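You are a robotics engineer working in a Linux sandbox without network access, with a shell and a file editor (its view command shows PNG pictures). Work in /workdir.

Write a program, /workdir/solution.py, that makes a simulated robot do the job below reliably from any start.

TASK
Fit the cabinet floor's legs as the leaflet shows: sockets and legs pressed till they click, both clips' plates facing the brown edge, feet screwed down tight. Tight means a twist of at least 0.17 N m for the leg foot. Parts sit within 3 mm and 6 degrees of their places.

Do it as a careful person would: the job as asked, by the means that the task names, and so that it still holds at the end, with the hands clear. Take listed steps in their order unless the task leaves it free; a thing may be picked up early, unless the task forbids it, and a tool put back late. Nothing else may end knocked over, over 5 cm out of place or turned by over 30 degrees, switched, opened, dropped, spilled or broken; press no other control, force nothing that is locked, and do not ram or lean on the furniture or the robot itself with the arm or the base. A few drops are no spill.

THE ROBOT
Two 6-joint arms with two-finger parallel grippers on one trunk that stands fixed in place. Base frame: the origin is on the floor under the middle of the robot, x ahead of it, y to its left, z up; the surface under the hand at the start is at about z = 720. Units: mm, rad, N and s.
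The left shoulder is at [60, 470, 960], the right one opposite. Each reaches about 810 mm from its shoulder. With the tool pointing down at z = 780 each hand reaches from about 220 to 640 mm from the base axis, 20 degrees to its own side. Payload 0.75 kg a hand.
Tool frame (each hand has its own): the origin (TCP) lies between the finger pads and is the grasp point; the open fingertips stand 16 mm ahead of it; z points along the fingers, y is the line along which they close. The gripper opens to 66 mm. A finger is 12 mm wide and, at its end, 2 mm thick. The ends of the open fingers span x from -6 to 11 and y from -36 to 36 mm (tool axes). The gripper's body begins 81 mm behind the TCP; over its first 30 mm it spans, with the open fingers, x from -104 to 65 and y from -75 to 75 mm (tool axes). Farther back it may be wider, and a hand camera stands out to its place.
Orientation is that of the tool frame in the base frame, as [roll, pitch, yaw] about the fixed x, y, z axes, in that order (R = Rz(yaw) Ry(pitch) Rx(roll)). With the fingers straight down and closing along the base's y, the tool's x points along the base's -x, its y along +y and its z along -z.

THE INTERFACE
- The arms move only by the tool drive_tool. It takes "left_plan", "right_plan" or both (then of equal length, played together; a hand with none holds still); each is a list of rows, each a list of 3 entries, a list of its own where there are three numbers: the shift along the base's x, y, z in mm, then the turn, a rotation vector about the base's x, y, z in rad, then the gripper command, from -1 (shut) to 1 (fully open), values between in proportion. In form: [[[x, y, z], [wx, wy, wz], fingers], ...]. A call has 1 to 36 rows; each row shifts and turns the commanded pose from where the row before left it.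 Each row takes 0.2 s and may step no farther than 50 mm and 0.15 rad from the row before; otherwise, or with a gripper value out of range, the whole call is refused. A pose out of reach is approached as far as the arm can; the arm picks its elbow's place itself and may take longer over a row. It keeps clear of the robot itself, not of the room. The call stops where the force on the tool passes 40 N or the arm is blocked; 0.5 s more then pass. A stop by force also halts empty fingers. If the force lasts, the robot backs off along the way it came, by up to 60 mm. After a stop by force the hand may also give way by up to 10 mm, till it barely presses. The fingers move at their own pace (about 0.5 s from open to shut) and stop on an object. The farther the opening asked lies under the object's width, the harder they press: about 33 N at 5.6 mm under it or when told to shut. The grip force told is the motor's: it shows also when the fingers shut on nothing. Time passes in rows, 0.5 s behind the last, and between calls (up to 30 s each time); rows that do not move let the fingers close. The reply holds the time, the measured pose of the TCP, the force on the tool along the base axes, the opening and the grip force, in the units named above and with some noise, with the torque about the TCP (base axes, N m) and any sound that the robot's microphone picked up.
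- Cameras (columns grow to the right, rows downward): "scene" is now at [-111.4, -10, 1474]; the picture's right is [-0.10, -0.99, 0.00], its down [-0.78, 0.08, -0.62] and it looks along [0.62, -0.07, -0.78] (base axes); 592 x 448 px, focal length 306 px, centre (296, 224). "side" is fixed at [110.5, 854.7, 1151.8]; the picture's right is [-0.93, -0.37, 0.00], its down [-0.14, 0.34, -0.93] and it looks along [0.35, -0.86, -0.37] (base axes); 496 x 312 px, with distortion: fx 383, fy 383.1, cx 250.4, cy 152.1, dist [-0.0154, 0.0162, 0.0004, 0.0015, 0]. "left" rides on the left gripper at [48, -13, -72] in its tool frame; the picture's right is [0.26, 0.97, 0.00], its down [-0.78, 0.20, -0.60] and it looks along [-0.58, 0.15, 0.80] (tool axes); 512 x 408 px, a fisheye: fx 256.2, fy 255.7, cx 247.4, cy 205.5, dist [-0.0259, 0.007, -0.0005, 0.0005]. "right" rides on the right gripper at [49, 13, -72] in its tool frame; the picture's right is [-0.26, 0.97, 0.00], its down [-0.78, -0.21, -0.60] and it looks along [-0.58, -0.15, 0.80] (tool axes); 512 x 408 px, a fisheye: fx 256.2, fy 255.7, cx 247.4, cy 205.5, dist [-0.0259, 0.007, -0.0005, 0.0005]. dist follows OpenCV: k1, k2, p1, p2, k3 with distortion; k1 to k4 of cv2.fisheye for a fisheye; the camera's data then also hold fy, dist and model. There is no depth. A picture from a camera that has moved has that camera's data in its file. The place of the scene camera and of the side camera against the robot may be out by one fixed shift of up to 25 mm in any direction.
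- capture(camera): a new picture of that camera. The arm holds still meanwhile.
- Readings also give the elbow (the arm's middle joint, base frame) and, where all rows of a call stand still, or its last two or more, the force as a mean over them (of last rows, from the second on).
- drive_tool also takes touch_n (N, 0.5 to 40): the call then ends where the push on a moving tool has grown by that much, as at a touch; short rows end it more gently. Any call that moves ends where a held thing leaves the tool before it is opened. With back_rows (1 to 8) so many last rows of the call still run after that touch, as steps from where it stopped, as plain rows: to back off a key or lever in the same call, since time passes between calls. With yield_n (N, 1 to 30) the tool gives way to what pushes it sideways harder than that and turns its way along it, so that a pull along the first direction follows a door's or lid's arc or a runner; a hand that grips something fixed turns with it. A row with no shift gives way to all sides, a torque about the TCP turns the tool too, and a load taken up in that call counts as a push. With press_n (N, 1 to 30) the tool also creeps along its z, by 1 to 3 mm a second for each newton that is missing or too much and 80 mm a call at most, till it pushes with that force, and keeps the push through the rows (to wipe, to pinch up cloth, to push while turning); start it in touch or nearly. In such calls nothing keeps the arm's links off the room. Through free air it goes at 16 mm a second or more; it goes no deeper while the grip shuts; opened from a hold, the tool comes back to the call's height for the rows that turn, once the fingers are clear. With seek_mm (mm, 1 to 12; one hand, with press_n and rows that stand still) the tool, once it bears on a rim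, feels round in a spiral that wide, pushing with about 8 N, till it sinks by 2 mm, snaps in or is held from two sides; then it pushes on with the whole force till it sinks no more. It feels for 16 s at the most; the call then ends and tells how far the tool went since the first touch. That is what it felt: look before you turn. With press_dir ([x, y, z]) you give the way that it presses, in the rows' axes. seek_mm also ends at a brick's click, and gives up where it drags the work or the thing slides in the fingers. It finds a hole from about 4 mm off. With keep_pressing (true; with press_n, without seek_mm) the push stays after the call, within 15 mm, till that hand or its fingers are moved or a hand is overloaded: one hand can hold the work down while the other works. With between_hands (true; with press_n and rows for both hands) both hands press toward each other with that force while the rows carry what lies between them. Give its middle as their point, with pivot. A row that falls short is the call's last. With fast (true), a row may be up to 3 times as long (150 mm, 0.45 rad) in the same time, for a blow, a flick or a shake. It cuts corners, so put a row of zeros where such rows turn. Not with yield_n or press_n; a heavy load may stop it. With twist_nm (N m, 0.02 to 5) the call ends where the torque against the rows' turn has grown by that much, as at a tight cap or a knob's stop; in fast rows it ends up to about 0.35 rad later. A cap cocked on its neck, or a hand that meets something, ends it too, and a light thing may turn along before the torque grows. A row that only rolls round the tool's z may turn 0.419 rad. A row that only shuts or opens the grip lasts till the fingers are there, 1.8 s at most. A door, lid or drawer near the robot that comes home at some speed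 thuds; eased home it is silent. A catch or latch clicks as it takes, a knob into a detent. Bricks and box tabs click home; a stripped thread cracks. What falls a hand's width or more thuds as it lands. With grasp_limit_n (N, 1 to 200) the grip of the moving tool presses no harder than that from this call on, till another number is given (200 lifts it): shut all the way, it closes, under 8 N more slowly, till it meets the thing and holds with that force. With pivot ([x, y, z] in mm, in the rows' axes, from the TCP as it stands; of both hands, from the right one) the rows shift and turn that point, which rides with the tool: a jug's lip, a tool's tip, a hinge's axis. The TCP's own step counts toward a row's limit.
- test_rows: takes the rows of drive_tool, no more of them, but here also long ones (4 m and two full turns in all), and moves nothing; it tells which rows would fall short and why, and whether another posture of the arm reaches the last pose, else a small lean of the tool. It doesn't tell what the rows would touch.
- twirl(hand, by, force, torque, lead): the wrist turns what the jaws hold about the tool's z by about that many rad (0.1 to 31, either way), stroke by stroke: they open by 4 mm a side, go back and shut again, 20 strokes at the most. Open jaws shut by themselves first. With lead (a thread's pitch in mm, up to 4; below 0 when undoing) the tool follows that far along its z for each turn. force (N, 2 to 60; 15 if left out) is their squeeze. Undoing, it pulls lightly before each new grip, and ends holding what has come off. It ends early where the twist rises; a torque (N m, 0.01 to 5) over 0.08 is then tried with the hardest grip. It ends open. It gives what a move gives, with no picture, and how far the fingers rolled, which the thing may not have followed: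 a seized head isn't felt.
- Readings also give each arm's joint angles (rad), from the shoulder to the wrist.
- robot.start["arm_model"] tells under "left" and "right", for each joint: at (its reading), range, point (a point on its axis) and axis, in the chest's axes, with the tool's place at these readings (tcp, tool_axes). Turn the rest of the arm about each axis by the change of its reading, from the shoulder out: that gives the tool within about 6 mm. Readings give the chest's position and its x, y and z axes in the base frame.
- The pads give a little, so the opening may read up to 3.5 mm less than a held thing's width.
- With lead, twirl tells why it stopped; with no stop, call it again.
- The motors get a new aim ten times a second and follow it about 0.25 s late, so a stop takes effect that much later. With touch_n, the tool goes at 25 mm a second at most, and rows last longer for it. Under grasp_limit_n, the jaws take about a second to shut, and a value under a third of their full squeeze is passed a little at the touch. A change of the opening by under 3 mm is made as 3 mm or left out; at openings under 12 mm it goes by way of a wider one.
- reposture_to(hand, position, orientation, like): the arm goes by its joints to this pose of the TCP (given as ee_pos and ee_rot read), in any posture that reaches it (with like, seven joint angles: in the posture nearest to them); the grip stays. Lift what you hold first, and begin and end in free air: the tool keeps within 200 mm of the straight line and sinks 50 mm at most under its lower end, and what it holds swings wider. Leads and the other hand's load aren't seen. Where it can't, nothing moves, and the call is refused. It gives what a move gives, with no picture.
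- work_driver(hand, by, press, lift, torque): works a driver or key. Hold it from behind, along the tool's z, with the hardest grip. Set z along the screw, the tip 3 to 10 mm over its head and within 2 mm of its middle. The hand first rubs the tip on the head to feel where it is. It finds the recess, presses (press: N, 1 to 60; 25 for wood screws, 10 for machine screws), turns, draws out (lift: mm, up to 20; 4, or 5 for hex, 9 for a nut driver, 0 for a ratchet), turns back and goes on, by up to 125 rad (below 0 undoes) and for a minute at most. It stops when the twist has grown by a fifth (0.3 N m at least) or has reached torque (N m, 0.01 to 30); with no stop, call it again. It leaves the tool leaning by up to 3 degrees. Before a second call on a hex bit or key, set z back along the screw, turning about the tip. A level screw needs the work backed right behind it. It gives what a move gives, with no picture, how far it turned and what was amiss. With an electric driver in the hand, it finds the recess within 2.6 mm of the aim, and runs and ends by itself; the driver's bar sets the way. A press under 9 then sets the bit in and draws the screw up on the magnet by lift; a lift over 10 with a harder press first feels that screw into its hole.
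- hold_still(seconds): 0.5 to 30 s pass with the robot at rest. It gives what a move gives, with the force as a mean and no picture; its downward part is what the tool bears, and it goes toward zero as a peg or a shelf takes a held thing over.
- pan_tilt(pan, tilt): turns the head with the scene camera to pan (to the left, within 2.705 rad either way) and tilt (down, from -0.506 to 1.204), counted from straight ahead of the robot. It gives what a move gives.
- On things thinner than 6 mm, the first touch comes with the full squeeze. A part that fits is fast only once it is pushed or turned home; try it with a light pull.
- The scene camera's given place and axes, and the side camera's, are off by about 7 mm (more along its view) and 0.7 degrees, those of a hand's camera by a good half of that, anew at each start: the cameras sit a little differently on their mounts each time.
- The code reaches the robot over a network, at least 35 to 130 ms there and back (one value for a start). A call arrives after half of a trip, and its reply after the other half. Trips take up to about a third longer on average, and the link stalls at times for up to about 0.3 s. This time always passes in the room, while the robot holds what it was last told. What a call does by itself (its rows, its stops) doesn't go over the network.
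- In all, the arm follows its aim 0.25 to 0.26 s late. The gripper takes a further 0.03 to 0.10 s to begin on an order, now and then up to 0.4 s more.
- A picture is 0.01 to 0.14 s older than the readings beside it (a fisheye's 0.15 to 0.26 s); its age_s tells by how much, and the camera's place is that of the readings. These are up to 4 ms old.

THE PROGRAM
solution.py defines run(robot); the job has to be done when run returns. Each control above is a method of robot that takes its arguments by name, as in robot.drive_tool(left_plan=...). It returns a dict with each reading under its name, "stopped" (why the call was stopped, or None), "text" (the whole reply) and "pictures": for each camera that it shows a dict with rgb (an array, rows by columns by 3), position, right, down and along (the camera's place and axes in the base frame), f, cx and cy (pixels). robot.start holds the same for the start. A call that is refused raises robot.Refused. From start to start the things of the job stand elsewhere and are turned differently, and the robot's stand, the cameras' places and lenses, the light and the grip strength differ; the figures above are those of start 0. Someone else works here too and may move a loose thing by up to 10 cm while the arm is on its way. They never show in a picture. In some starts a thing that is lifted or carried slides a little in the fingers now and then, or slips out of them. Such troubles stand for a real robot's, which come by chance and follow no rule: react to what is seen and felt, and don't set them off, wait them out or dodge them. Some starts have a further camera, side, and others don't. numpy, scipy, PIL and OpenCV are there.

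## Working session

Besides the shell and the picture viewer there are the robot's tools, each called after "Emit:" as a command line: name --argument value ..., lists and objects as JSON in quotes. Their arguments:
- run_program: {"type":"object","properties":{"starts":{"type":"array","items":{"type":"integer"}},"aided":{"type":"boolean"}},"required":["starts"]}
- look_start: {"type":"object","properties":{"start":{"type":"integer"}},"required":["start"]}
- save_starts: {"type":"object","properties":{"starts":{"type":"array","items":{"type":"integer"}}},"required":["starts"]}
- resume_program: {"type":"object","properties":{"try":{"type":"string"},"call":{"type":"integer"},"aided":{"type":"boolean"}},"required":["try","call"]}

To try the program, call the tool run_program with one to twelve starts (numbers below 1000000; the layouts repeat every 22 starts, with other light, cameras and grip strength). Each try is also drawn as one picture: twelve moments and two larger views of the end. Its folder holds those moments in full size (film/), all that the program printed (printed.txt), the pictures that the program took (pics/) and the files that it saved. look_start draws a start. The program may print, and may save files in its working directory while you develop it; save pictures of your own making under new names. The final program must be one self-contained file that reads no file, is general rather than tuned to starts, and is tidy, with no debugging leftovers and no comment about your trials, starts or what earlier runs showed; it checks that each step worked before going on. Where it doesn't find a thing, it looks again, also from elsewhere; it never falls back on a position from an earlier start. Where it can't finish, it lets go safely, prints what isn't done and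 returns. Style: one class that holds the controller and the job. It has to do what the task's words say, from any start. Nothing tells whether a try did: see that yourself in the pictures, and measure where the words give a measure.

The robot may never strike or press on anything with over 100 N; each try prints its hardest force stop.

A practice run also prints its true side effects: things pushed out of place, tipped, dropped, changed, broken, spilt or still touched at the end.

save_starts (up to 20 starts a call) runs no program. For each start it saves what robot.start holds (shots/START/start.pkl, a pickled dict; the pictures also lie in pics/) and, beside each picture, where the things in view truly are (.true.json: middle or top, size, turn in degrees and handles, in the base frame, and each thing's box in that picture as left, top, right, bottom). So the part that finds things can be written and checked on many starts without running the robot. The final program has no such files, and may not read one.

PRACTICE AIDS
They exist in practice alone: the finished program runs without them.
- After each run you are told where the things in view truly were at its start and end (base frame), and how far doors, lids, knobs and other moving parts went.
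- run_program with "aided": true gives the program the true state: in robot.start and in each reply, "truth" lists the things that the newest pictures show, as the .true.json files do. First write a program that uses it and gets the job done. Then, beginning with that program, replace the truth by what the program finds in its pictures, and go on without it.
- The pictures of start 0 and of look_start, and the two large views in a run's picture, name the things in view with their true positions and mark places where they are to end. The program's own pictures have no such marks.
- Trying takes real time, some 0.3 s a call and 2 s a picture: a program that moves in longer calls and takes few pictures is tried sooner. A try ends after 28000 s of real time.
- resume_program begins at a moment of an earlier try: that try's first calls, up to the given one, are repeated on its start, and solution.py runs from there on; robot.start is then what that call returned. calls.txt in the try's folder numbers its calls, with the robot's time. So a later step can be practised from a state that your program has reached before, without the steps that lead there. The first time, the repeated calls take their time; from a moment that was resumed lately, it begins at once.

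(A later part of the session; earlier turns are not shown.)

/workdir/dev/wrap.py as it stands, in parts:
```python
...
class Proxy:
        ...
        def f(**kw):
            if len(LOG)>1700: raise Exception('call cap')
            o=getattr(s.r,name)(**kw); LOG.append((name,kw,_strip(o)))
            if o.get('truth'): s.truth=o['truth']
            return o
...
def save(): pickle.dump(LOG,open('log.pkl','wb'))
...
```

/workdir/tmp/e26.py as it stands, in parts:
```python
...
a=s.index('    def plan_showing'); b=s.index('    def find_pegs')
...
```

```bash
cd /workdir; cat src/d_control.py
```

```text
# ---------------------------------------------------------------- the controller and the job

FLOOR_Z = 750.
FULL_OPENING, STAND_OFF = 66., 55.
WELL_SEEN, SURE = 1.15, 0.45
LEAD, THREAD, TIGHT, STEADYING = 3 / (2 * np.pi), 3.45 * 2 * np.pi, 0.27, 13
SIGHT = unit([0, -0.37, 1])
RUN_UP = np.array([0.7, 2.3, 1.2, 0.8, 1.3, 0.9]) * DEG
MOST_TRIM = np.array([2, 2, 4, 4, 4, 4]) * DEG
HOME = np.array([0.35, -0.55, 1.75, 0, 1.6, 0])
SURVEYS = (((-150, 100, 0), (-150, 400, 0), (-80, 520, 90), (130, 500, 90), (170, 330, 0), (0, 400, -90), (0, 250, -90),
            (20, 90, 0)),
           ((40, 60, -45), (-170, 40, 0), (-170, 250, 20), (-130, 470, 0), (20, 520, 0), (0, 330, 0), (190, 470, 0),
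            (170, 270, -60)))
FLOOR_SPOTS = np.array(list(product((-65, -15, 35), (-80, -40, 0, 40, 80), [0.])))
BOARD_SPOTS = np.array([(x, y * side, BOARD_LEVEL) for x, y in ((-70, 330), (-10, 300), (-5, 375), (55, 330))
                        for side in (1, -1)])


class LegFitter:

    def __init__(self, robot):
        self.robot = robot
        self.arms = [self.make_arm('left', 1), self.make_arm('right', -1)]
        self.floor = self.rough_floor = None
        self.sightings, self.calibration = [], np.zeros(30)
        self.leaflet, self.loose, self.last_seen = None, [], []
        self.places = [Record(kind=kind, hole=hole, local=pose(HOLES[hole] + kind.seat * Z), arm=self.arms[hole % 2],
                              filled=False, done=False, turned=0)
                       for kind in KINDS for hole in (3, 1, 2, 0) if kind is not CLIP or HOLES[hole, 0] < 0]
        self.take_in(robot.start)

    def make_arm(self, name, side):
        start = self.robot.start
        shoulder = np.round(np.add(start['arm_model'][name]['point'][1], start['chest position']))
        camera = Rotation.from_matrix([[0.256 * side, -0.776, -0.5765], [0.9667, 0.2055 * side, 0.1527 * side],
                                       [0, -0.5963, 0.8028]]).as_matrix()
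        mount = pose([48.8, -13 * side, -72.1], camera)
        return Record(name=name, side=side, shoulder=shoulder, mount=mount, nominal_mount=mount, fingers=None,
                      offsets=np.zeros(6), lead=np.zeros(6), grip=FULL_OPENING, held=None, clicked=False,
                      parked=False, casts=[])

    # ------------------------------------------------------------ moving

    def take_in(self, reply):
        for arm in self.arms:
            axes = Rotation.from_euler('xyz', reply[arm.name + '_ee_rot']).as_matrix()
            arm.q = solve(arm.shoulder, pose(reply[arm.name + '_ee_pos'], axes))
            arm.force = np.array(reply[arm.name + '_ft_force'], float)
            arm.opening = float(reply[arm.name + '_opening'])
        return reply

    def tool(self, arm):
        """Where the tool truly is, as far as the calibration knows."""
        return forward(arm.shoulder, arm.q + arm.offsets)

    def posture(self, arm, T):
        """The joint readings at which the tool has this pose."""
        return solve(arm.shoulder, T) - arm.offsets

    def strain(self, arm, T):
        """How awkward a tool pose is for the arm (for each of an array of them); inf where it must not go."""
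        q, span = self.posture(arm, T), norm(wrist_span(arm.shoulder, T))
        slack = np.stack([(q[..., 2] - LEAST_BEND) / (26 * DEG), (span - 200) / 60, (q[..., 4] - 0.24) / 0.3,
                          (2.3 - np.abs(q[..., 3])) / 0.8, (q - JOINT_LOW).min(-1) / 0.3,
                          (JOINT_HIGH - q).min(-1) / 0.3])
        return np.where(slack.min(0) < 0, np.inf, (np.maximum(1 - slack, 0) ** 2).sum(0))

    def drive(self, arm, rows, **options):
        arm.parked = False
        for first in range(0, len(rows), 36):
            before = self.tool(arm)
            reply = self.take_in(self.robot.drive_tool(**{arm.name + '_plan': rows[first:first + 36]}, **options))
            heard = reply.get('heard') or ''
            arm.clicked = 'snap' in heard or arm.clicked and 'pop' not in heard
            if arm.held and (arm.opening < arm.held.width - 8 or 'left the tool' in (reply['stopped'] or '')):
                self.last_seen, name = [self.tool(arm)[:3, 3], before[:3, 3]], arm.held.kind.name
                arm.held, arm.lead = None, np.zeros(6)
                raise RuntimeError(f'the {name} slipped out of the fingers')
            if reply['stopped']:
                break
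        return reply

    def rows_between(self, arm, aim, goal, count=1):
        """Rows, count or more, that take the commanded joints straight from one aim to another."""
        while True:
            poses = [forward(arm.shoulder, q) for q in np.linspace(aim, goal, count + 1)]
            steps = np.array([difference(b, a) for a, b in zip(poses, poses[1:])])
            excess = max(norm(steps[:, :3]).max() / 36, norm(steps[:, 3:]).max() / 0.13,
                         np.abs(goal - aim).max() / count / 0.13)
            if excess <= 1:
                return [[s[:3].tolist(), s[3:].tolist(), arm.grip / FULL_OPENING * 2 - 1] for s in steps]
            count = int(count * excess) + 1

    def still(self, arm, count=1):
        return [[[0, 0, 0], [0, 0, 0], arm.grip / FULL_OPENING * 2 - 1]] * count

    def follow(self, arm, postures, rest=1, push=0, **options):
        """Drives through postures, with each joint's command leading it by its play, its droop and a downward push."""
        start, lead = arm.q, np.clip(arm.lead, -PLAY, PLAY)
        reached, aim, rows = start, self.aim_of(arm), []
        for q in postures:
            moves = np.abs(q - reached) > 0.04 * DEG
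            lead, reached = np.where(moves, np.sign(q - reached) * PLAY, lead), np.where(moves, q, reached)
            goal = reached - droop(arm.shoulder, q) + lead
            goal += bend(arm.shoulder, q, -push * Z, forward(arm.shoulder, q)[:3, 3])
            rows += self.rows_between(arm, aim, goal)
            aim = goal
        reply = self.drive(arm, rows + self.still(arm, rest), **options)
        went = (np.abs(arm.q - start) > 0.25 * DEG) & (np.sign(arm.q - start) == np.sign(lead))
        behind = aim - arm.q + droop(arm.shoulder, arm.q)
        lead = behind if push else np.where(went, lead, np.clip(behind, -PLAY, PLAY))
        arm.lead = np.zeros(6) if reply['stopped'] else lead
        return reply

    def aim_of(self, arm):
        """The joints' present commands."""
        return arm.q - droop(arm.shoulder, arm.q) + arm.lead

    def steer(self, arm, stages, rest=1, **options):
        """Takes the joints' commands through stages, each an aim and the least number of rows to it."""
        aim, rows = self.aim_of(arm), []
        for goal, count in stages:
            rows += self.rows_between(arm, aim, goal, count)
            aim = goal
        reply = self.drive(arm, rows + self.still(arm, rest), **options)
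        arm.lead = np.zeros(6) if reply['stopped'] else aim - arm.q + droop(arm.shoulder, arm.q)
        return reply

    def bear(self, arm, goal, force, at, count=3):
        """Aims at a pose while pushing at a point: each joint's command leads by as much as the force bends it."""
        q = self.posture(arm, goal)
        lead = bend(arm.shoulder, q, force, at)
        return self.steer(arm, [(q - droop(arm.shoulder, q) + lead + PLAY * np.tanh(lead / PLAY), count)], 2)

    def home_in(self, arm, goal, tip, within=0.5, tries=7):
        """Comes down to a pose with slow run-ups, till a point of the tool is close to its mark.

        Each joint arrives the way it turns in a descent, so that the tool can go on down without swerving.
        """
        q = self.posture(arm, goal)
        way = np.where(self.posture(arm, shifted(goal, -Z)) < q, -1, 1)
        trim = np.zeros(6)
        for attempt in range(tries):
            aim = q - droop(arm.shoulder, q) + way * PLAY + trim
            back = aim - way * RUN_UP
            reply = self.steer(arm, [(np.where(np.arange(6) == 1, back, self.aim_of(arm)), 2), (back, 2), (aim, 9)])
            error = apply(self.tool(arm), tip) - apply(goal, tip)
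            if reply['stopped'] or norm(error) > 18:
                raise RuntimeError(f'the {arm.name} hand does not get to its mark')
            if (norm(error[:2]) < within + 0.06 * attempt and abs(error[2]) < 1.4
                    and norm(difference(self.tool(arm), goal)[3:]) < 0.8 * DEG):
                break
            trim = np.clip(trim + max(0.85 ** (attempt + 1), 0.6) * (q - arm.q), -MOST_TRIM, MOST_TRIM)
        return norm(error)

    def sink(self, arm, by, rows):
        """Lowers the commands, and with them the tool or its push."""
        q = self.posture(arm, shifted(self.tool(arm), -by * Z))
        return self.steer(arm, [(q - droop(arm.shoulder, q) + arm.lead, rows)])

    def feel_in(self, arm):
        """Pushes straight down, feeling round for the hole if the held part lands on its rim."""
        self.drive(arm, self.still(arm, 3), press_n=12, seek_mm=4, press_dir=[0, 0, -1])
        arm.lead = np.zeros(6)

    def line(self, arm, goal, step=10.):
        """Postures along the straight way to a pose."""
        start = self.tool(arm)
        way = difference(goal, start)
        count = int(max(norm(way[:3]), norm(way[3:]) * 200) / step) + 1
        return self.posture(arm, np.array([nudged(start, way * (k + 1) / count) for k in range(count)]))

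    def glide(self, arm, goal, rest=1):
        return self.follow(arm, self.line(arm, goal), rest)

    def obstacles(self, without=None, hand=None):
        """All that the hand must keep clear of, but for one part or place; hand is the other tool's pose."""
        bodies = [(TRUNK, pose()), (BENCH, self.floor), ([self.leaflet.solid], self.floor @ self.leaflet.local)]
        bodies += [] if hand is None else [(HAND_SPACE, hand)]
        bodies += [(place.kind.solids, self.floor @ place.local) for place in self.places
                   if place.filled and place is not without]
        return solid_set(bodies + [(part.kind.solids, part.T) for part in self.loose if part is not without])

    def room(self, obstacles, poses, opening, load=None):
        """The spare room around the hand, and what it holds, at each of some tool poses."""
        points, needed = hand_points(opening)
        if load is not None:
            points = np.r_[points, apply(load.T, load.kind.skin)]
            needed = np.r_[needed, np.zeros(len(load.kind.skin))]
        poses = np.asarray(poses)
        placed = points @ poses[:, :3, :3].transpose(0, 2, 1) + poses[:, None, :3, 3]
        return np.concatenate([(distances(obstacles, batch.reshape(-1, 3)).reshape(len(batch), -1) - needed).min(1)
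                               for batch in np.array_split(placed, len(placed) // 12 + 1)])

    def travel(self, arm, goal, rest=2):
        """Goes to a pose in the open, lifting the arm at the shoulder no more than the way needs."""
        ends = np.array([arm.q, goal if np.ndim(goal) == 1 else self.posture(arm, goal)])
        obstacles, best = self.obstacles(hand=self.tool(self.other(arm))), (-np.inf, None)

        def tools(postures):
            return [forward(arm.shoulder, q + arm.offsets) for q in postures]

        def room_at(postures):
            return self.room(obstacles, tools(postures), max(arm.opening, arm.grip), arm.held).min()

        where = np.array([T[:3, 3] - arm.shoulder for T in tools(ends)])
        wanted = np.array([min(room_at([q]) - 1, 18) for q in ends])
        for rise in (0, 25, 50, 75, 100, 130, 170, 220):
            lifted = ends.copy()
            lifted[:, 1] -= np.maximum(where[:, 2].min() + rise - where[:, 2], 0) / norm(where[:, :2])
            count = int(np.abs(lifted[1] - lifted[0]) @ [500, 500, 400, 150, 200, 100] / 20) + 2
            spare = min(room_at(np.linspace(ends[0], lifted[0], 6)) - wanted[0],
                        room_at(np.linspace(ends[1], lifted[1], 6)) - wanted[1],
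                        room_at(np.linspace(*lifted, count)) - (wanted.min() if count < 5 else 16))
            if spare > best[0]:
                best = spare, lifted
            if spare >= 0:
                break
        way = [q for q, end in zip(best[1], ends) if norm(q - end) > 0.01 for _ in range(2)]
        if self.follow(arm, way + [ends[1]], rest)['stopped']:
            raise RuntimeError(f'the {arm.name} arm was stopped on its way')

    def settle(self, arm, goal, within, tries):
        """Goes straight to a pose and corrects the tool till it is close or meets something. Returns its error."""
        free = arm.force
        self.glide(arm, goal)
        for attempt in range(tries + 1):
            error = difference(self.tool(arm), goal)
            error = np.hypot(norm(error[:3]), 60 * norm(error[3:]))
            if error < within or attempt == tries or norm(arm.force - free) > 11:
                return error
            self.follow(arm, [self.posture(arm, goal)])

    def set_fingers(self, arm, opening, **options):
        arm.grip = float(np.clip(opening, 0, FULL_OPENING))
        return self.drive(arm, self.still(arm), **options)

    def park(self, arm):
        if not arm.parked:
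            home, arm.grip = HOME * [arm.side, 1, 1, 1, 1, 1], FULL_OPENING
            self.follow(arm, [home], rest=0) if self.floor is None else self.travel(arm, home, rest=0)
            arm.parked = True

    def other(self, arm):
        return self.arms[arm.side > 0]

    # ------------------------------------------------------------ seeing

    def look(self, arm):
        """A picture from the hand's camera, with the fingers masked out."""
        view = make_view(self.robot.capture(camera=arm.name)['pictures'][arm.name])
        view.q, view.tool = arm.q, self.tool(arm)
        view.T = view.tool @ arm.mount
        view.bare = view.clear.copy()
        for side in (1, -1):
            for corners in finger_hulls(arm.opening, side):
                hide(view, apply(view.tool, corners))
        return view

    def find_mount(self, arm, view):
        """Finds how the camera sits on the hand from where it sees the open fingers."""
        shape = Record(outline=finger_outline, opening=arm.opening)
        bare = altered(view, clear=view.bare, T=arm.mount)
        spread = [6, 6, 6, 0.5 * DEG, 0.5 * DEG, 0.5 * DEG]
        return best_fit(fit_pose(bare, shape, pose(at), spread, (12, 8, 5, 3, 2, 2), pose())
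                        for at in product((-5, 0, 5), repeat=3))

    def assembly(self):
        return floor_shape([(place.kind, place.local) for place in self.places if place.done])

    def sight_floor(self, view, rough):
        """The floor's pose as this picture shows it."""
        shape = self.assembly()
        if not rough:
            return fit_pose(view, shape, self.floor, [4, 4, 4, DEG, DEG, DEG], (6, 4, 3, 2, 2))
        found = search_floor(view, self.floor, 60, np.arange(-9, 10, 3) * DEG)
        spread = [30, 30, 30, 6 * DEG, 6 * DEG, 6 * DEG]
        fits = [fit_pose(view, shape, start, spread, (reach, reach, 10, 7, 5, 3, 2, 2))
                for start in (found, self.floor) for reach in (10, 20)]
        return max(fits, key=lambda fit: fit.agrees.sum())

    def note_sighting(self, arm, view, fit):
        """Keeps a sight of the floor for the calibration, weighted by how well it fixes each direction."""
        lever = np.eye(6)
        lever[:3, 3:] = np.cross(fit.T[:3, 3] - view.T[:3, 3], np.eye(3))
        unmodelled = lever @ np.diag([0.7] * 3 + [0.15 * DEG] * 3) ** 2 @ lever.T
        covariance = np.linalg.inv(fit.information + np.diag([1e-3] * 3 + [50] * 3)) + unmodelled
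        self.sightings.append(Record(arm=arm, q=view.q, seen=inverse(view.T) @ fit.T,
                                     weight=np.linalg.inv(np.linalg.cholesky(covariance))))

    def adjust(self):
        """Fits the floor's pose, the joints' offsets and the cameras' mounts to all sightings."""
        spread = np.r_[15, 15, 1.5, 1e-6, 1e-6, 3 * DEG, ([2 * DEG] * 6 + [5] * 3 + [0.4 * DEG] * 3) * 2]

        def misfits(x):
            values = (x * spread).reshape(5, 6)
            self.floor, errors = nudged(self.rough_floor, values[0]), [x]
            for arm, offsets, mount in zip(self.arms, values[1::2], values[2::2]):
                arm.offsets, arm.mount = offsets, nudged(arm.nominal_mount, mount)
                if arm.fingers is not None:
                    errors.append(difference(arm.mount @ arm.fingers, pose()) / ([0.3] * 3 + [0.6 * DEG] * 3))
            for s in self.sightings:
                floor = forward(s.arm.shoulder, s.q + s.arm.offsets) @ s.arm.mount @ s.seen
                errors.append(s.weight @ difference(floor, self.floor))
            return np.concatenate(errors)

        self.calibration = least_squares(misfits, self.calibration, loss='soft_l1', f_scale=2., xtol=1e-4).x
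        return misfits(self.calibration)

    def find_floor(self):
        """Finds the floor roughly with the scene camera, turning the head if need be."""
        level = pose([480, 0, FLOOR_Z])
        for pan, tilt in ((0, 0.95), (0.3, 0.8), (-0.3, 0.8)):
            self.robot.pan_tilt(pan=pan, tilt=tilt)
            view = make_view(self.robot.capture(camera='scene')['pictures']['scene'])
            found = search_floor(view, level, 200, np.arange(-24, 25, 3) * DEG)
            fit = fit_pose(view, floor_shape(), found, [20, 20, 20, 0.7 * DEG, 0.7 * DEG, 3 * DEG], (6, 4, 3, 2, 2))
            if fit.score > 0.35:
                self.rough_floor = self.floor = pose([*fit.T[:2, 3], FLOOR_Z]) @ spun(heading_of(fit.T[:, 0]))
                self.find_leaflet(view, fit.T)
                return True
        return False

    def find_leaflet(self, view, floor):
        """Notes where the leaflet leans behind the floor; unless it is seen, a wider space is kept clear."""
        starts = [pose([172, y, -25], turn(-60 * DEG * Y)) for y in range(-80, 81, 16)]
        best = best_fit(fit_pose(view, LEAFLET, floor @ start, [6, 12, 3, DEG, DEG, DEG], (5, 3, 2))
                        for start in starts)
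        seen = best.score > 0.45
        half = 216 if seen else 280
        self.leaflet = Record(solid=block([-8, -half, -60], [305, half, 6]),
                              local=inverse(floor) @ best.T if seen else starts[5])

    def calibrate(self, arm):
        """Looks at the floor from several postures to learn how the arm's readings are off."""
        good = 0
        for x, y, z, heading, lean in ((-50, 110, 110, -20, 0), (-60, 90, 70, 25, 25), (-70, 130, 60, -80, 35),
                                       (0, 140, 60, -20, 35), (-60, 150, 50, 70, 10), (-50, 100, 50, -110, 15),
                                       (10, 170, 90, -45, 25), (-90, 170, 45, 20, 45), (-80, 150, 130, -30, 0),
                                       (-100, 130, 80, 0, 15), (-70, 180, 80, -60, 10)):
            goal = self.floor @ pose([x, y * arm.side, z], pointing(heading * arm.side * DEG, lean * DEG))
            if np.isinf(self.strain(arm, goal)) or good >= 7:
                continue
            self.travel(arm, goal)
            view = self.look(arm)
            if arm.fingers is None:
                fingers = self.find_mount(arm, view)
                if fingers.score > 0.6:
                    arm.fingers = inverse(arm.mount) @ fingers.T
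            fit = self.sight_floor(view, rough=good < 3)
            if fit.score > 0.5 and fit.count > 80:
                good += 1
                self.note_sighting(arm, view, fit)
                self.adjust()
                arm.casts += colour_casts(view, fit.T)
        return good >= 4 and arm.fingers is not None

    def vantage(self, arm, target, distance, headings, leans, along):
        """The least awkward tool pose from which the camera sees a point above the fingers, or None.

        The first heading and lean are preferred, and so is a sight along a given line.
        """
        sight = arm.mount[:3, :3] @ SIGHT
        options = [(pointing(heading, lean), 0.3 * abs(wrap(heading - headings[0])) + 0.5 * abs(lean - leans[0]))
                   for heading in headings for lean in leans]
        poses = np.array([pose(target - axes @ (arm.mount[:3, 3] + distance * sight), axes) for axes, _ in options])
        costs, obstacles = self.strain(arm, poses) + [cost for _, cost in options], self.obstacles()
        if along is not None:
            costs -= 8 * np.minimum(np.abs(poses[:, :3, :3] @ sight @ along), 0.7)
        for k in np.argsort(costs)[:np.isfinite(costs).sum()]:
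            if self.room(obstacles, [poses[k]], FULL_OPENING)[0] > 12:
                return poses[k]
        return None
```

```bash
cd /workdir; cat dev/r2.py | head -40; sed -n 620,650p runs/030_start91/calls.txt | cut -c1-200; ls runs/030_start91/pics | sed -n 1,400p | tr '\n' ' ' | cut -c1-4000
```

```text
PARTS='abc'
exec(open('/workdir/dev/lib.py').read())
run=sys.argv[1]; ids=[int(a) for a in sys.argv[2].split(',')]
half=int(sys.argv[3]) if len(sys.argv)>3 else 0
V,F=views_of(run); K={k.name:k for k in KINDS}; ims=[]
for v in V:
    if v.i not in ids: continue
    fits=[]; t=''
    for n,T in v.notes:
        if n in K: f=fit_pose(v,K[n],T,[1e-3]*3+[1e-5]*3,(2,)); fits.append(f); t+=' %s %.2f'%(n,f.score) if f.count else ''
        elif n=='floor': fits.append(fit_pose(v,floor_shape(),T,[1e-3]*3+[1e-5]*3,(2,)))
    v.rgb=255*(v.rgb/255)**.7
    if half:
        c=project(v,min((T for n,T in v.notes if n in K),key=lambda T:norm(T[:3,3]-v.tool[:3,3]))[:3,3]).astype(int); sc=max(1,round(210/half))
        ims.append(label(draw(v,fits,(c[0]-half,c[1]-half,c[0]+half,c[1]+half),sc),'%d %s%s'%(v.i,v.tag.split('/')[0],t[:30])))
    else: ims.append(label(draw(v,fits,None,1),'%d %s%s'%(v.i,v.tag.split('/')[0],t[:40])))
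sheet(ims,3)
620 1435.2 s drive_tool
621 1435.3 s capture
622 1439.0 s drive_tool
623 1442.4 s drive_tool
624 1445.8 s drive_tool
625 1448.0 s drive_tool
626 1449.5 s drive_tool
627 1450.9 s drive_tool
628 1452.1 s drive_tool
629 1453.9 s drive_tool
630 1461.0 s drive_tool
631 1462.8 s drive_tool
632 1462.9 s capture
633 1466.4 s drive_tool
634 1469.8 s drive_tool
635 1471.5 s drive_tool
636 1472.5 s drive_tool
637 1474.3 s drive_tool
638 1475.3 s drive_tool
639 1477.2 s drive_tool
640 1478.4 s drive_tool
641 1480.4 s drive_tool
642 1480.5 s capture
643 1484.1 s drive_tool
644 1486.1 s drive_tool
645 1487.1 s drive_tool
646 1489.0 s drive_tool
647 1493.8 s drive_tool
648 1494.0 s capture
649 1509.0 s drive_tool
650 1513.3 s drive_tool
000_left.json 000_left.png 000_right.json 000_right.png 000_scene.json 000_scene.png 000_side.json 000_side.png 005_scene.json 005_scene.png 008_left.json 008_left.png 010_left.json 010_left.png 013_left.json 013_left.png 016_left.json 016_left.png 018_left.json 018_left.png 021_left.json 021_left.png 023_left.json 023_left.png 028_right.json 028_right.png 030_right.json 030_right.png 033_right.json 033_right.png 036_right.json 036_right.png 038_right.json 038_right.png 041_right.json 041_right.png 043_right.json 043_right.png 047_left.json 047_left.png 050_left.json 050_left.png 052_left.json 052_left.png 055_left.json 055_left.png 058_left.json 058_left.png 060_left.json 060_left.png 063_left.json 063_left.png 065_left.json 065_left.png 069_right.json 069_right.png 072_right.json 072_right.png 074_right.json 074_right.png 077_right.json 077_right.png 079_right.json 079_right.png 081_right.json 081_right.png 084_right.json 084_right.png 087_right.json 087_right.png 089_right.json 089_right.png 092_right.json 092_right.png 094_right.json 094_right.png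 096_right.json 096_right.png 099_right.json 099_right.png 1002_left.json 1002_left.png 1004_left.json 1004_left.png 1006_left.json 1006_left.png 1013_left.json 1013_left.png 101_right.json 101_right.png 1022_left.json 1022_left.png 1031_left.json 1031_left.png 1039_left.json 1039_left.png 103_right.json 103_right.png 1049_left.json 1049_left.png 1059_left.json 1059_left.png 1068_left.json 1068_left.png 106_right.json 106_right.png 1077_left.json 1077_left.png 1088_left.json 1088_left.png 108_right.json 108_right.png 1098_left.json 1098_left.png 1105_left.json 1105_left.png 1110_right.json 1110_right.png 1123_right.json 1123_right.png 1126_left.json 1126_left.png 117_right.json 117_right.png 121_left.json 121_left.png 125_right.json 125_right.png 144_right.json 144_right.png 146_right.json 146_right.png 148_right.json 148_right.png 150_right.json 150_right.png 156_right.json 156_right.png 160_left.json 160_left.png 164_right.json 164_right.png 166_right.json 166_right.png 181_right.json 181_right.png 183_right.json 183_right.png 185_right.json 185_right.png 189_left.json 189_left.png 194_left.json 194_left.png 197_right.json 197_right.png 202_right.json 202_right.png 207_left.json 207_left.png 224_left.json 224_left.png 228_right.json 228_right.png 231_left.json 231_left.png 234_right.json 234_right.png 238_left.json 238_left.png 240_left.json 240_left.png 246_left.json 246_left.png 250_right.json 250_right.png 254_right.json 254_right.png 260_left.json 260_left.png 275_left.json 275_left.png 278_right.json 278_right.png 280_right.json 280_right.png 282_right.json 282_right.png 284_right.json 284_right.png 287_right.json 287_right.png 289_right.json 289_right.png 291_right.json 291_right.png 293_right.json 293_right.png 304_right.json 304_right.png 306_right.json 306_right.png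 319_right.json 319_right.png 321_right.json 321_right.png 324_right.json 324_right.png 327_left.json 327_left.png 333_left.json 333_left.png 340_left.json 340_left.png 343_right.json 343_right.png 345_right.json 345_right.png 347_right.json 347_right.png 355_right.json 355_right.png 366_right.json 366_right.png 368_right.json 368_right.png 370_right.json 370_right.png 374_left.json 374_left.png 383_left.json 383_left.png 385_left.json 385_left.png 387_left.json 387_left.png 399_left.json 399_left.png 402_right.json 402_right.png 404_right.json 404_right.png 406_right.json 406_right.png 417_right.json 417_right.png 424_right.json 424_right.png 426_right.json 426_right.png 429_left.json 429_left.png 436_left.json 436_left.png 438_left.json 438_left.png 440_left.json 440_left.png 457_left.json 457_left.png 460_right.json 460_right.png 471_right.json 471_right.png 473_right.json 473_right.png 486_right.json 486_right.png 490_left.json 490_left.png 498_left.json 498_left.png 500_left.json 500_left.png 517_left.json 517_left.png 520_right.json 520_right.png 528_right.json 528_right.png 530_right.json 530_right.png
```

```bash
cd /workdir; python3 -c "
from PIL import Image
ids=[621,632,642,648]
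ims=[Image.open(f'runs/030_start91/pics/{i}_right.png') if __import__('os').path.exists(f'runs/030_start91/pics/{i}_right.png') else Image.open(f'runs/030_start91/pics/{i}_left.png') for i in ids]
W,H=ims[0].size
s=Image.new('RGB',(W*2,H*2))
for k,im in enumerate(ims): s.paste(im,((k%2)*W,(k//2)*H))
s.save('tmp/a.png')
"; sed -n 385,420p runs/030_start91/out.txt | cut -c1-200
```

```text
[674]   pick True score 0.83 [-0.1   0.53 -2.21 -0.48 -0.66  0.01] 48.0
[674] == foot 1  real 2519 held
[674]   insert head -270 lean 20 strain 0.0
[677]   hold 0.72 [ 0.21 -0.22 -0.5   0.14 -1.16 -0.05]
[677]   floor 0.63 534 [-3.89 -1.01 -0.17] [-0.08 -0.01 -0.52] 
[679]   hold 0.71 [ 0.06 -0.01 -0.08 -0.   -0.03  0.  ]
[679]   floor 0.64 533 [-3.73 -0.69  0.42] [-0.01  0.13 -0.56] 
[682]   home 3 [-0.13  0.43  0.07] 0.1 el 79
[683]   sink 7 [2.2  2.49 1.85] F [ 0.7 -0.5  8.3]
[684]   sink 3 [2.74 3.91 1.19] F [1.5 0.8 9.4]
[685]   push 0 [ 2.57  3.3  17.83] F [-1.9 -1.7  0. ] 
[687]   hold 0.73 [-0.   -0.02 -0.04  0.02 -0.13 -0.01]
[687]   floor 0.68 548 [-4.08 -0.97 -0.35] [ 0.05 -0.12 -0.55] MOVED
[689]   hold 0.72 [-0.03 -0.03  0.07 -0.03 -0.09  0.01]
[689]   floor 0.67 531 [ 0.06 -0.07 -0.28] [-0.01 -0.17  0.02] 
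[693]   home 4 [0.09 0.2  0.2 ] 0.1 el 79
[694]   sink 7 [ 0.11  0.6  -2.39] F [-1.3 -1.6  6.1]
[695]   sink 3 [ 0.38  1.83 -2.66] F [-1.9 -0.7  8.2]
[695]   inserted 2.7
[695] == foot 1  real 2609 held
[700]   floor 0.74 322 [ 0.43 -0.17  0.02] [-0.18  0.05 -0.07] 
[700]   foot height 10.7 score 0.76 off [-0.73  1.12 10.74] true (array([0., 1.]), 1)
[701]   home 1 [-0.09  0.55  0.78] 0.4 el 63
[704]   stroke 180 of 180 lean 1 [-1.34 -0.97 -2.25] tilt 0.8 F [-0.7 -1.   3.2] Mz 0.04 op 48.4 
[708]   floor 0.77 292 [0.26 0.22 0.32] [-0.12  0.08 -0.06] 
[708]   foot height 8.6 score 0.74 off [0.15 1.08 8.55] true (array([1., 1.]), 1)
[710]   home 2 [ 0.4  -0.26 -0.65] 0.4 el 62
[713]   stroke 179 of 180 lean 0 [-0.99  0.18 -1.76] tilt 0.5 F [-0.3 -0.2 16.5] Mz 0.04 op 48.4 
[717]   floor 0.78 290 [ 0.37  0.27 -0.05] [-0.13  0.08  0.03] 
[717]   foot height 6.9 score 0.74 off [0.17 0.54 6.85] true (array([1., 0.]), 0)
[721]   home 4 [-0.52  0.01  0.96] 0.2 el 63
[724]   stroke 179 of 180 lean 1 [-2.17  1.54 -1.07] tilt 1.4 F [ 0.4  1.5 -0.5] Mz 0.04 op 48.0 
[728]   floor 0.74 309 [-2.83 -0.26  0.09] [-0.17  0.03 -0.61] MOVED
[728]   foot height 6.3 score 0.74 off [0.5  3.44 6.27] true (array([1., 3.]), 2)
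[730]   home 2 [ 0.34 -0.03 -0.59] 0.4 el 63
[733]   stroke 179 of 180 lean 0 [ 0.37 -1.66 -2.16] tilt 0.9 F [-1.9 -2.6 12.4] Mz 0.04 op 48.0 Traceback (most recent call last):
  File "<string>", line 4, in <module>
    ims=[Image.open(f'runs/030_start91/pics/{i}_right.png') if __import__('os').path.exists(f'runs/030_start91/pics/{i}_right.png') else Image.open(f'runs/030_start91/pics/{i}_left.png') for i in ids]
                                                                                                                                         ~~~~~~~~~~^^^^^^^^^^^^^^^^^^^^^^^^^^^^^^^^^^^^^^^
    fp = builtins.open(filename, "rb")
FileNotFoundError: [Errno 2] No such file or directory: 'runs/030_start91/pics/621_left.png'
```

View /workdir/tmp/a.png

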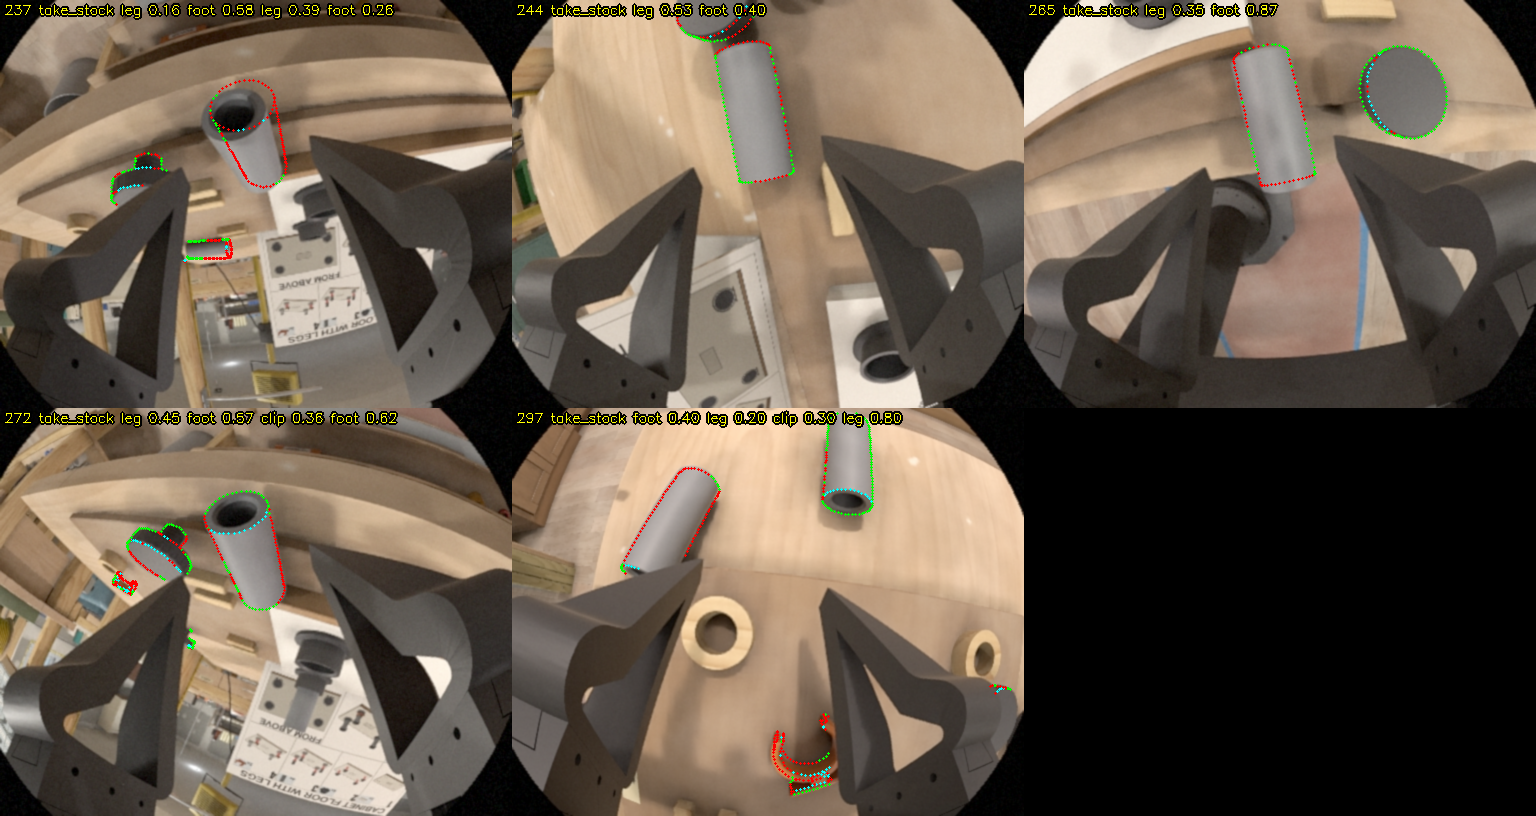

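```bash
cd /workdir; ls runs/030_start91/pics | grep '^6[1-6].*png' | tr '\n' ' '; python3 -c "
from PIL import Image
import glob
fs=[f for f in sorted(glob.glob('runs/030_start91/pics/6??_*.png')) if 619<=int(f.split('/')[-1][:3])<=652]
print(fs)
ims=[Image.open(f) for f in fs[:4]]
W,H=ims[0].size
s=Image.new('RGB',(W*2,H*2))
for k,im in enumerate(ims): s.paste(im,((k%2)*W,(k//2)*H))
s.save('tmp/a.png')
"
```

```text
615_right.png 624_right.png 633_right.png 643_right.png 650_right.png 657_right.png 664_right.png 669_right.png ['runs/030_start91/pics/624_right.png', 'runs/030_start91/pics/633_right.png', 'runs/030_start91/pics/643_right.png', 'runs/030_start91/pics/650_right.png']
```

View /workdir/tmp/a.png

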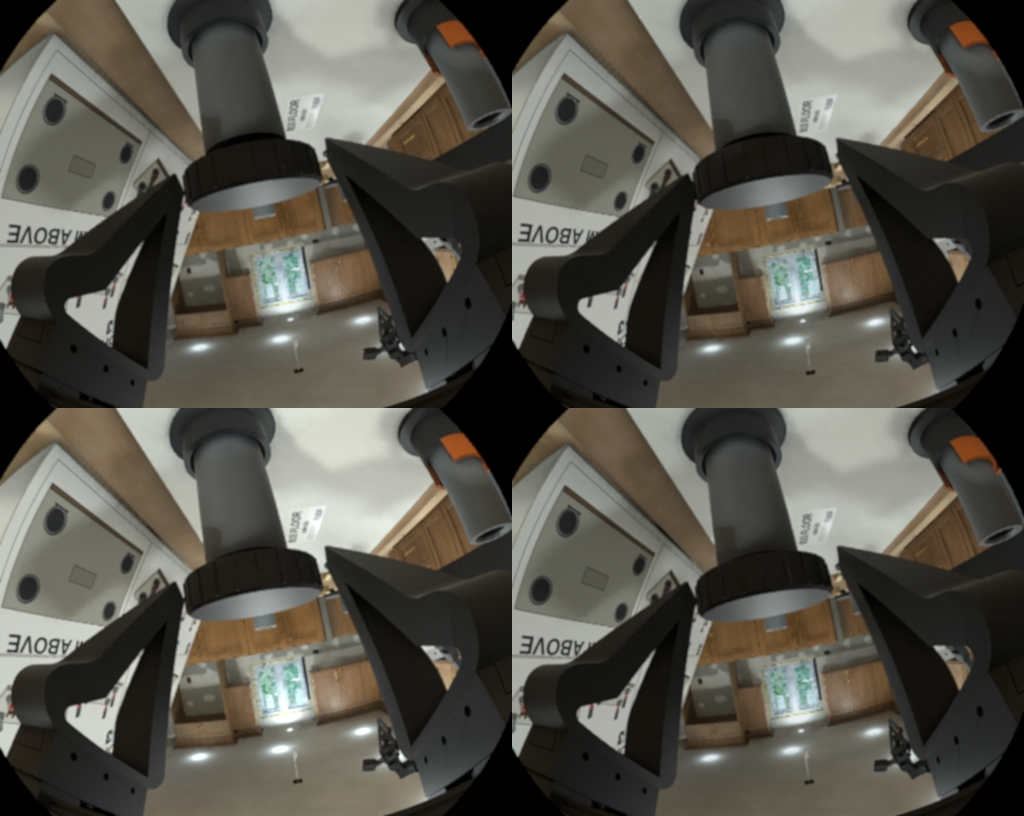

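```bash
cd /workdir; python3 dev/r2.py 030_start91 621,632,642,648,677,700 2>&1 | tail -3
```

```text
(no output)
```

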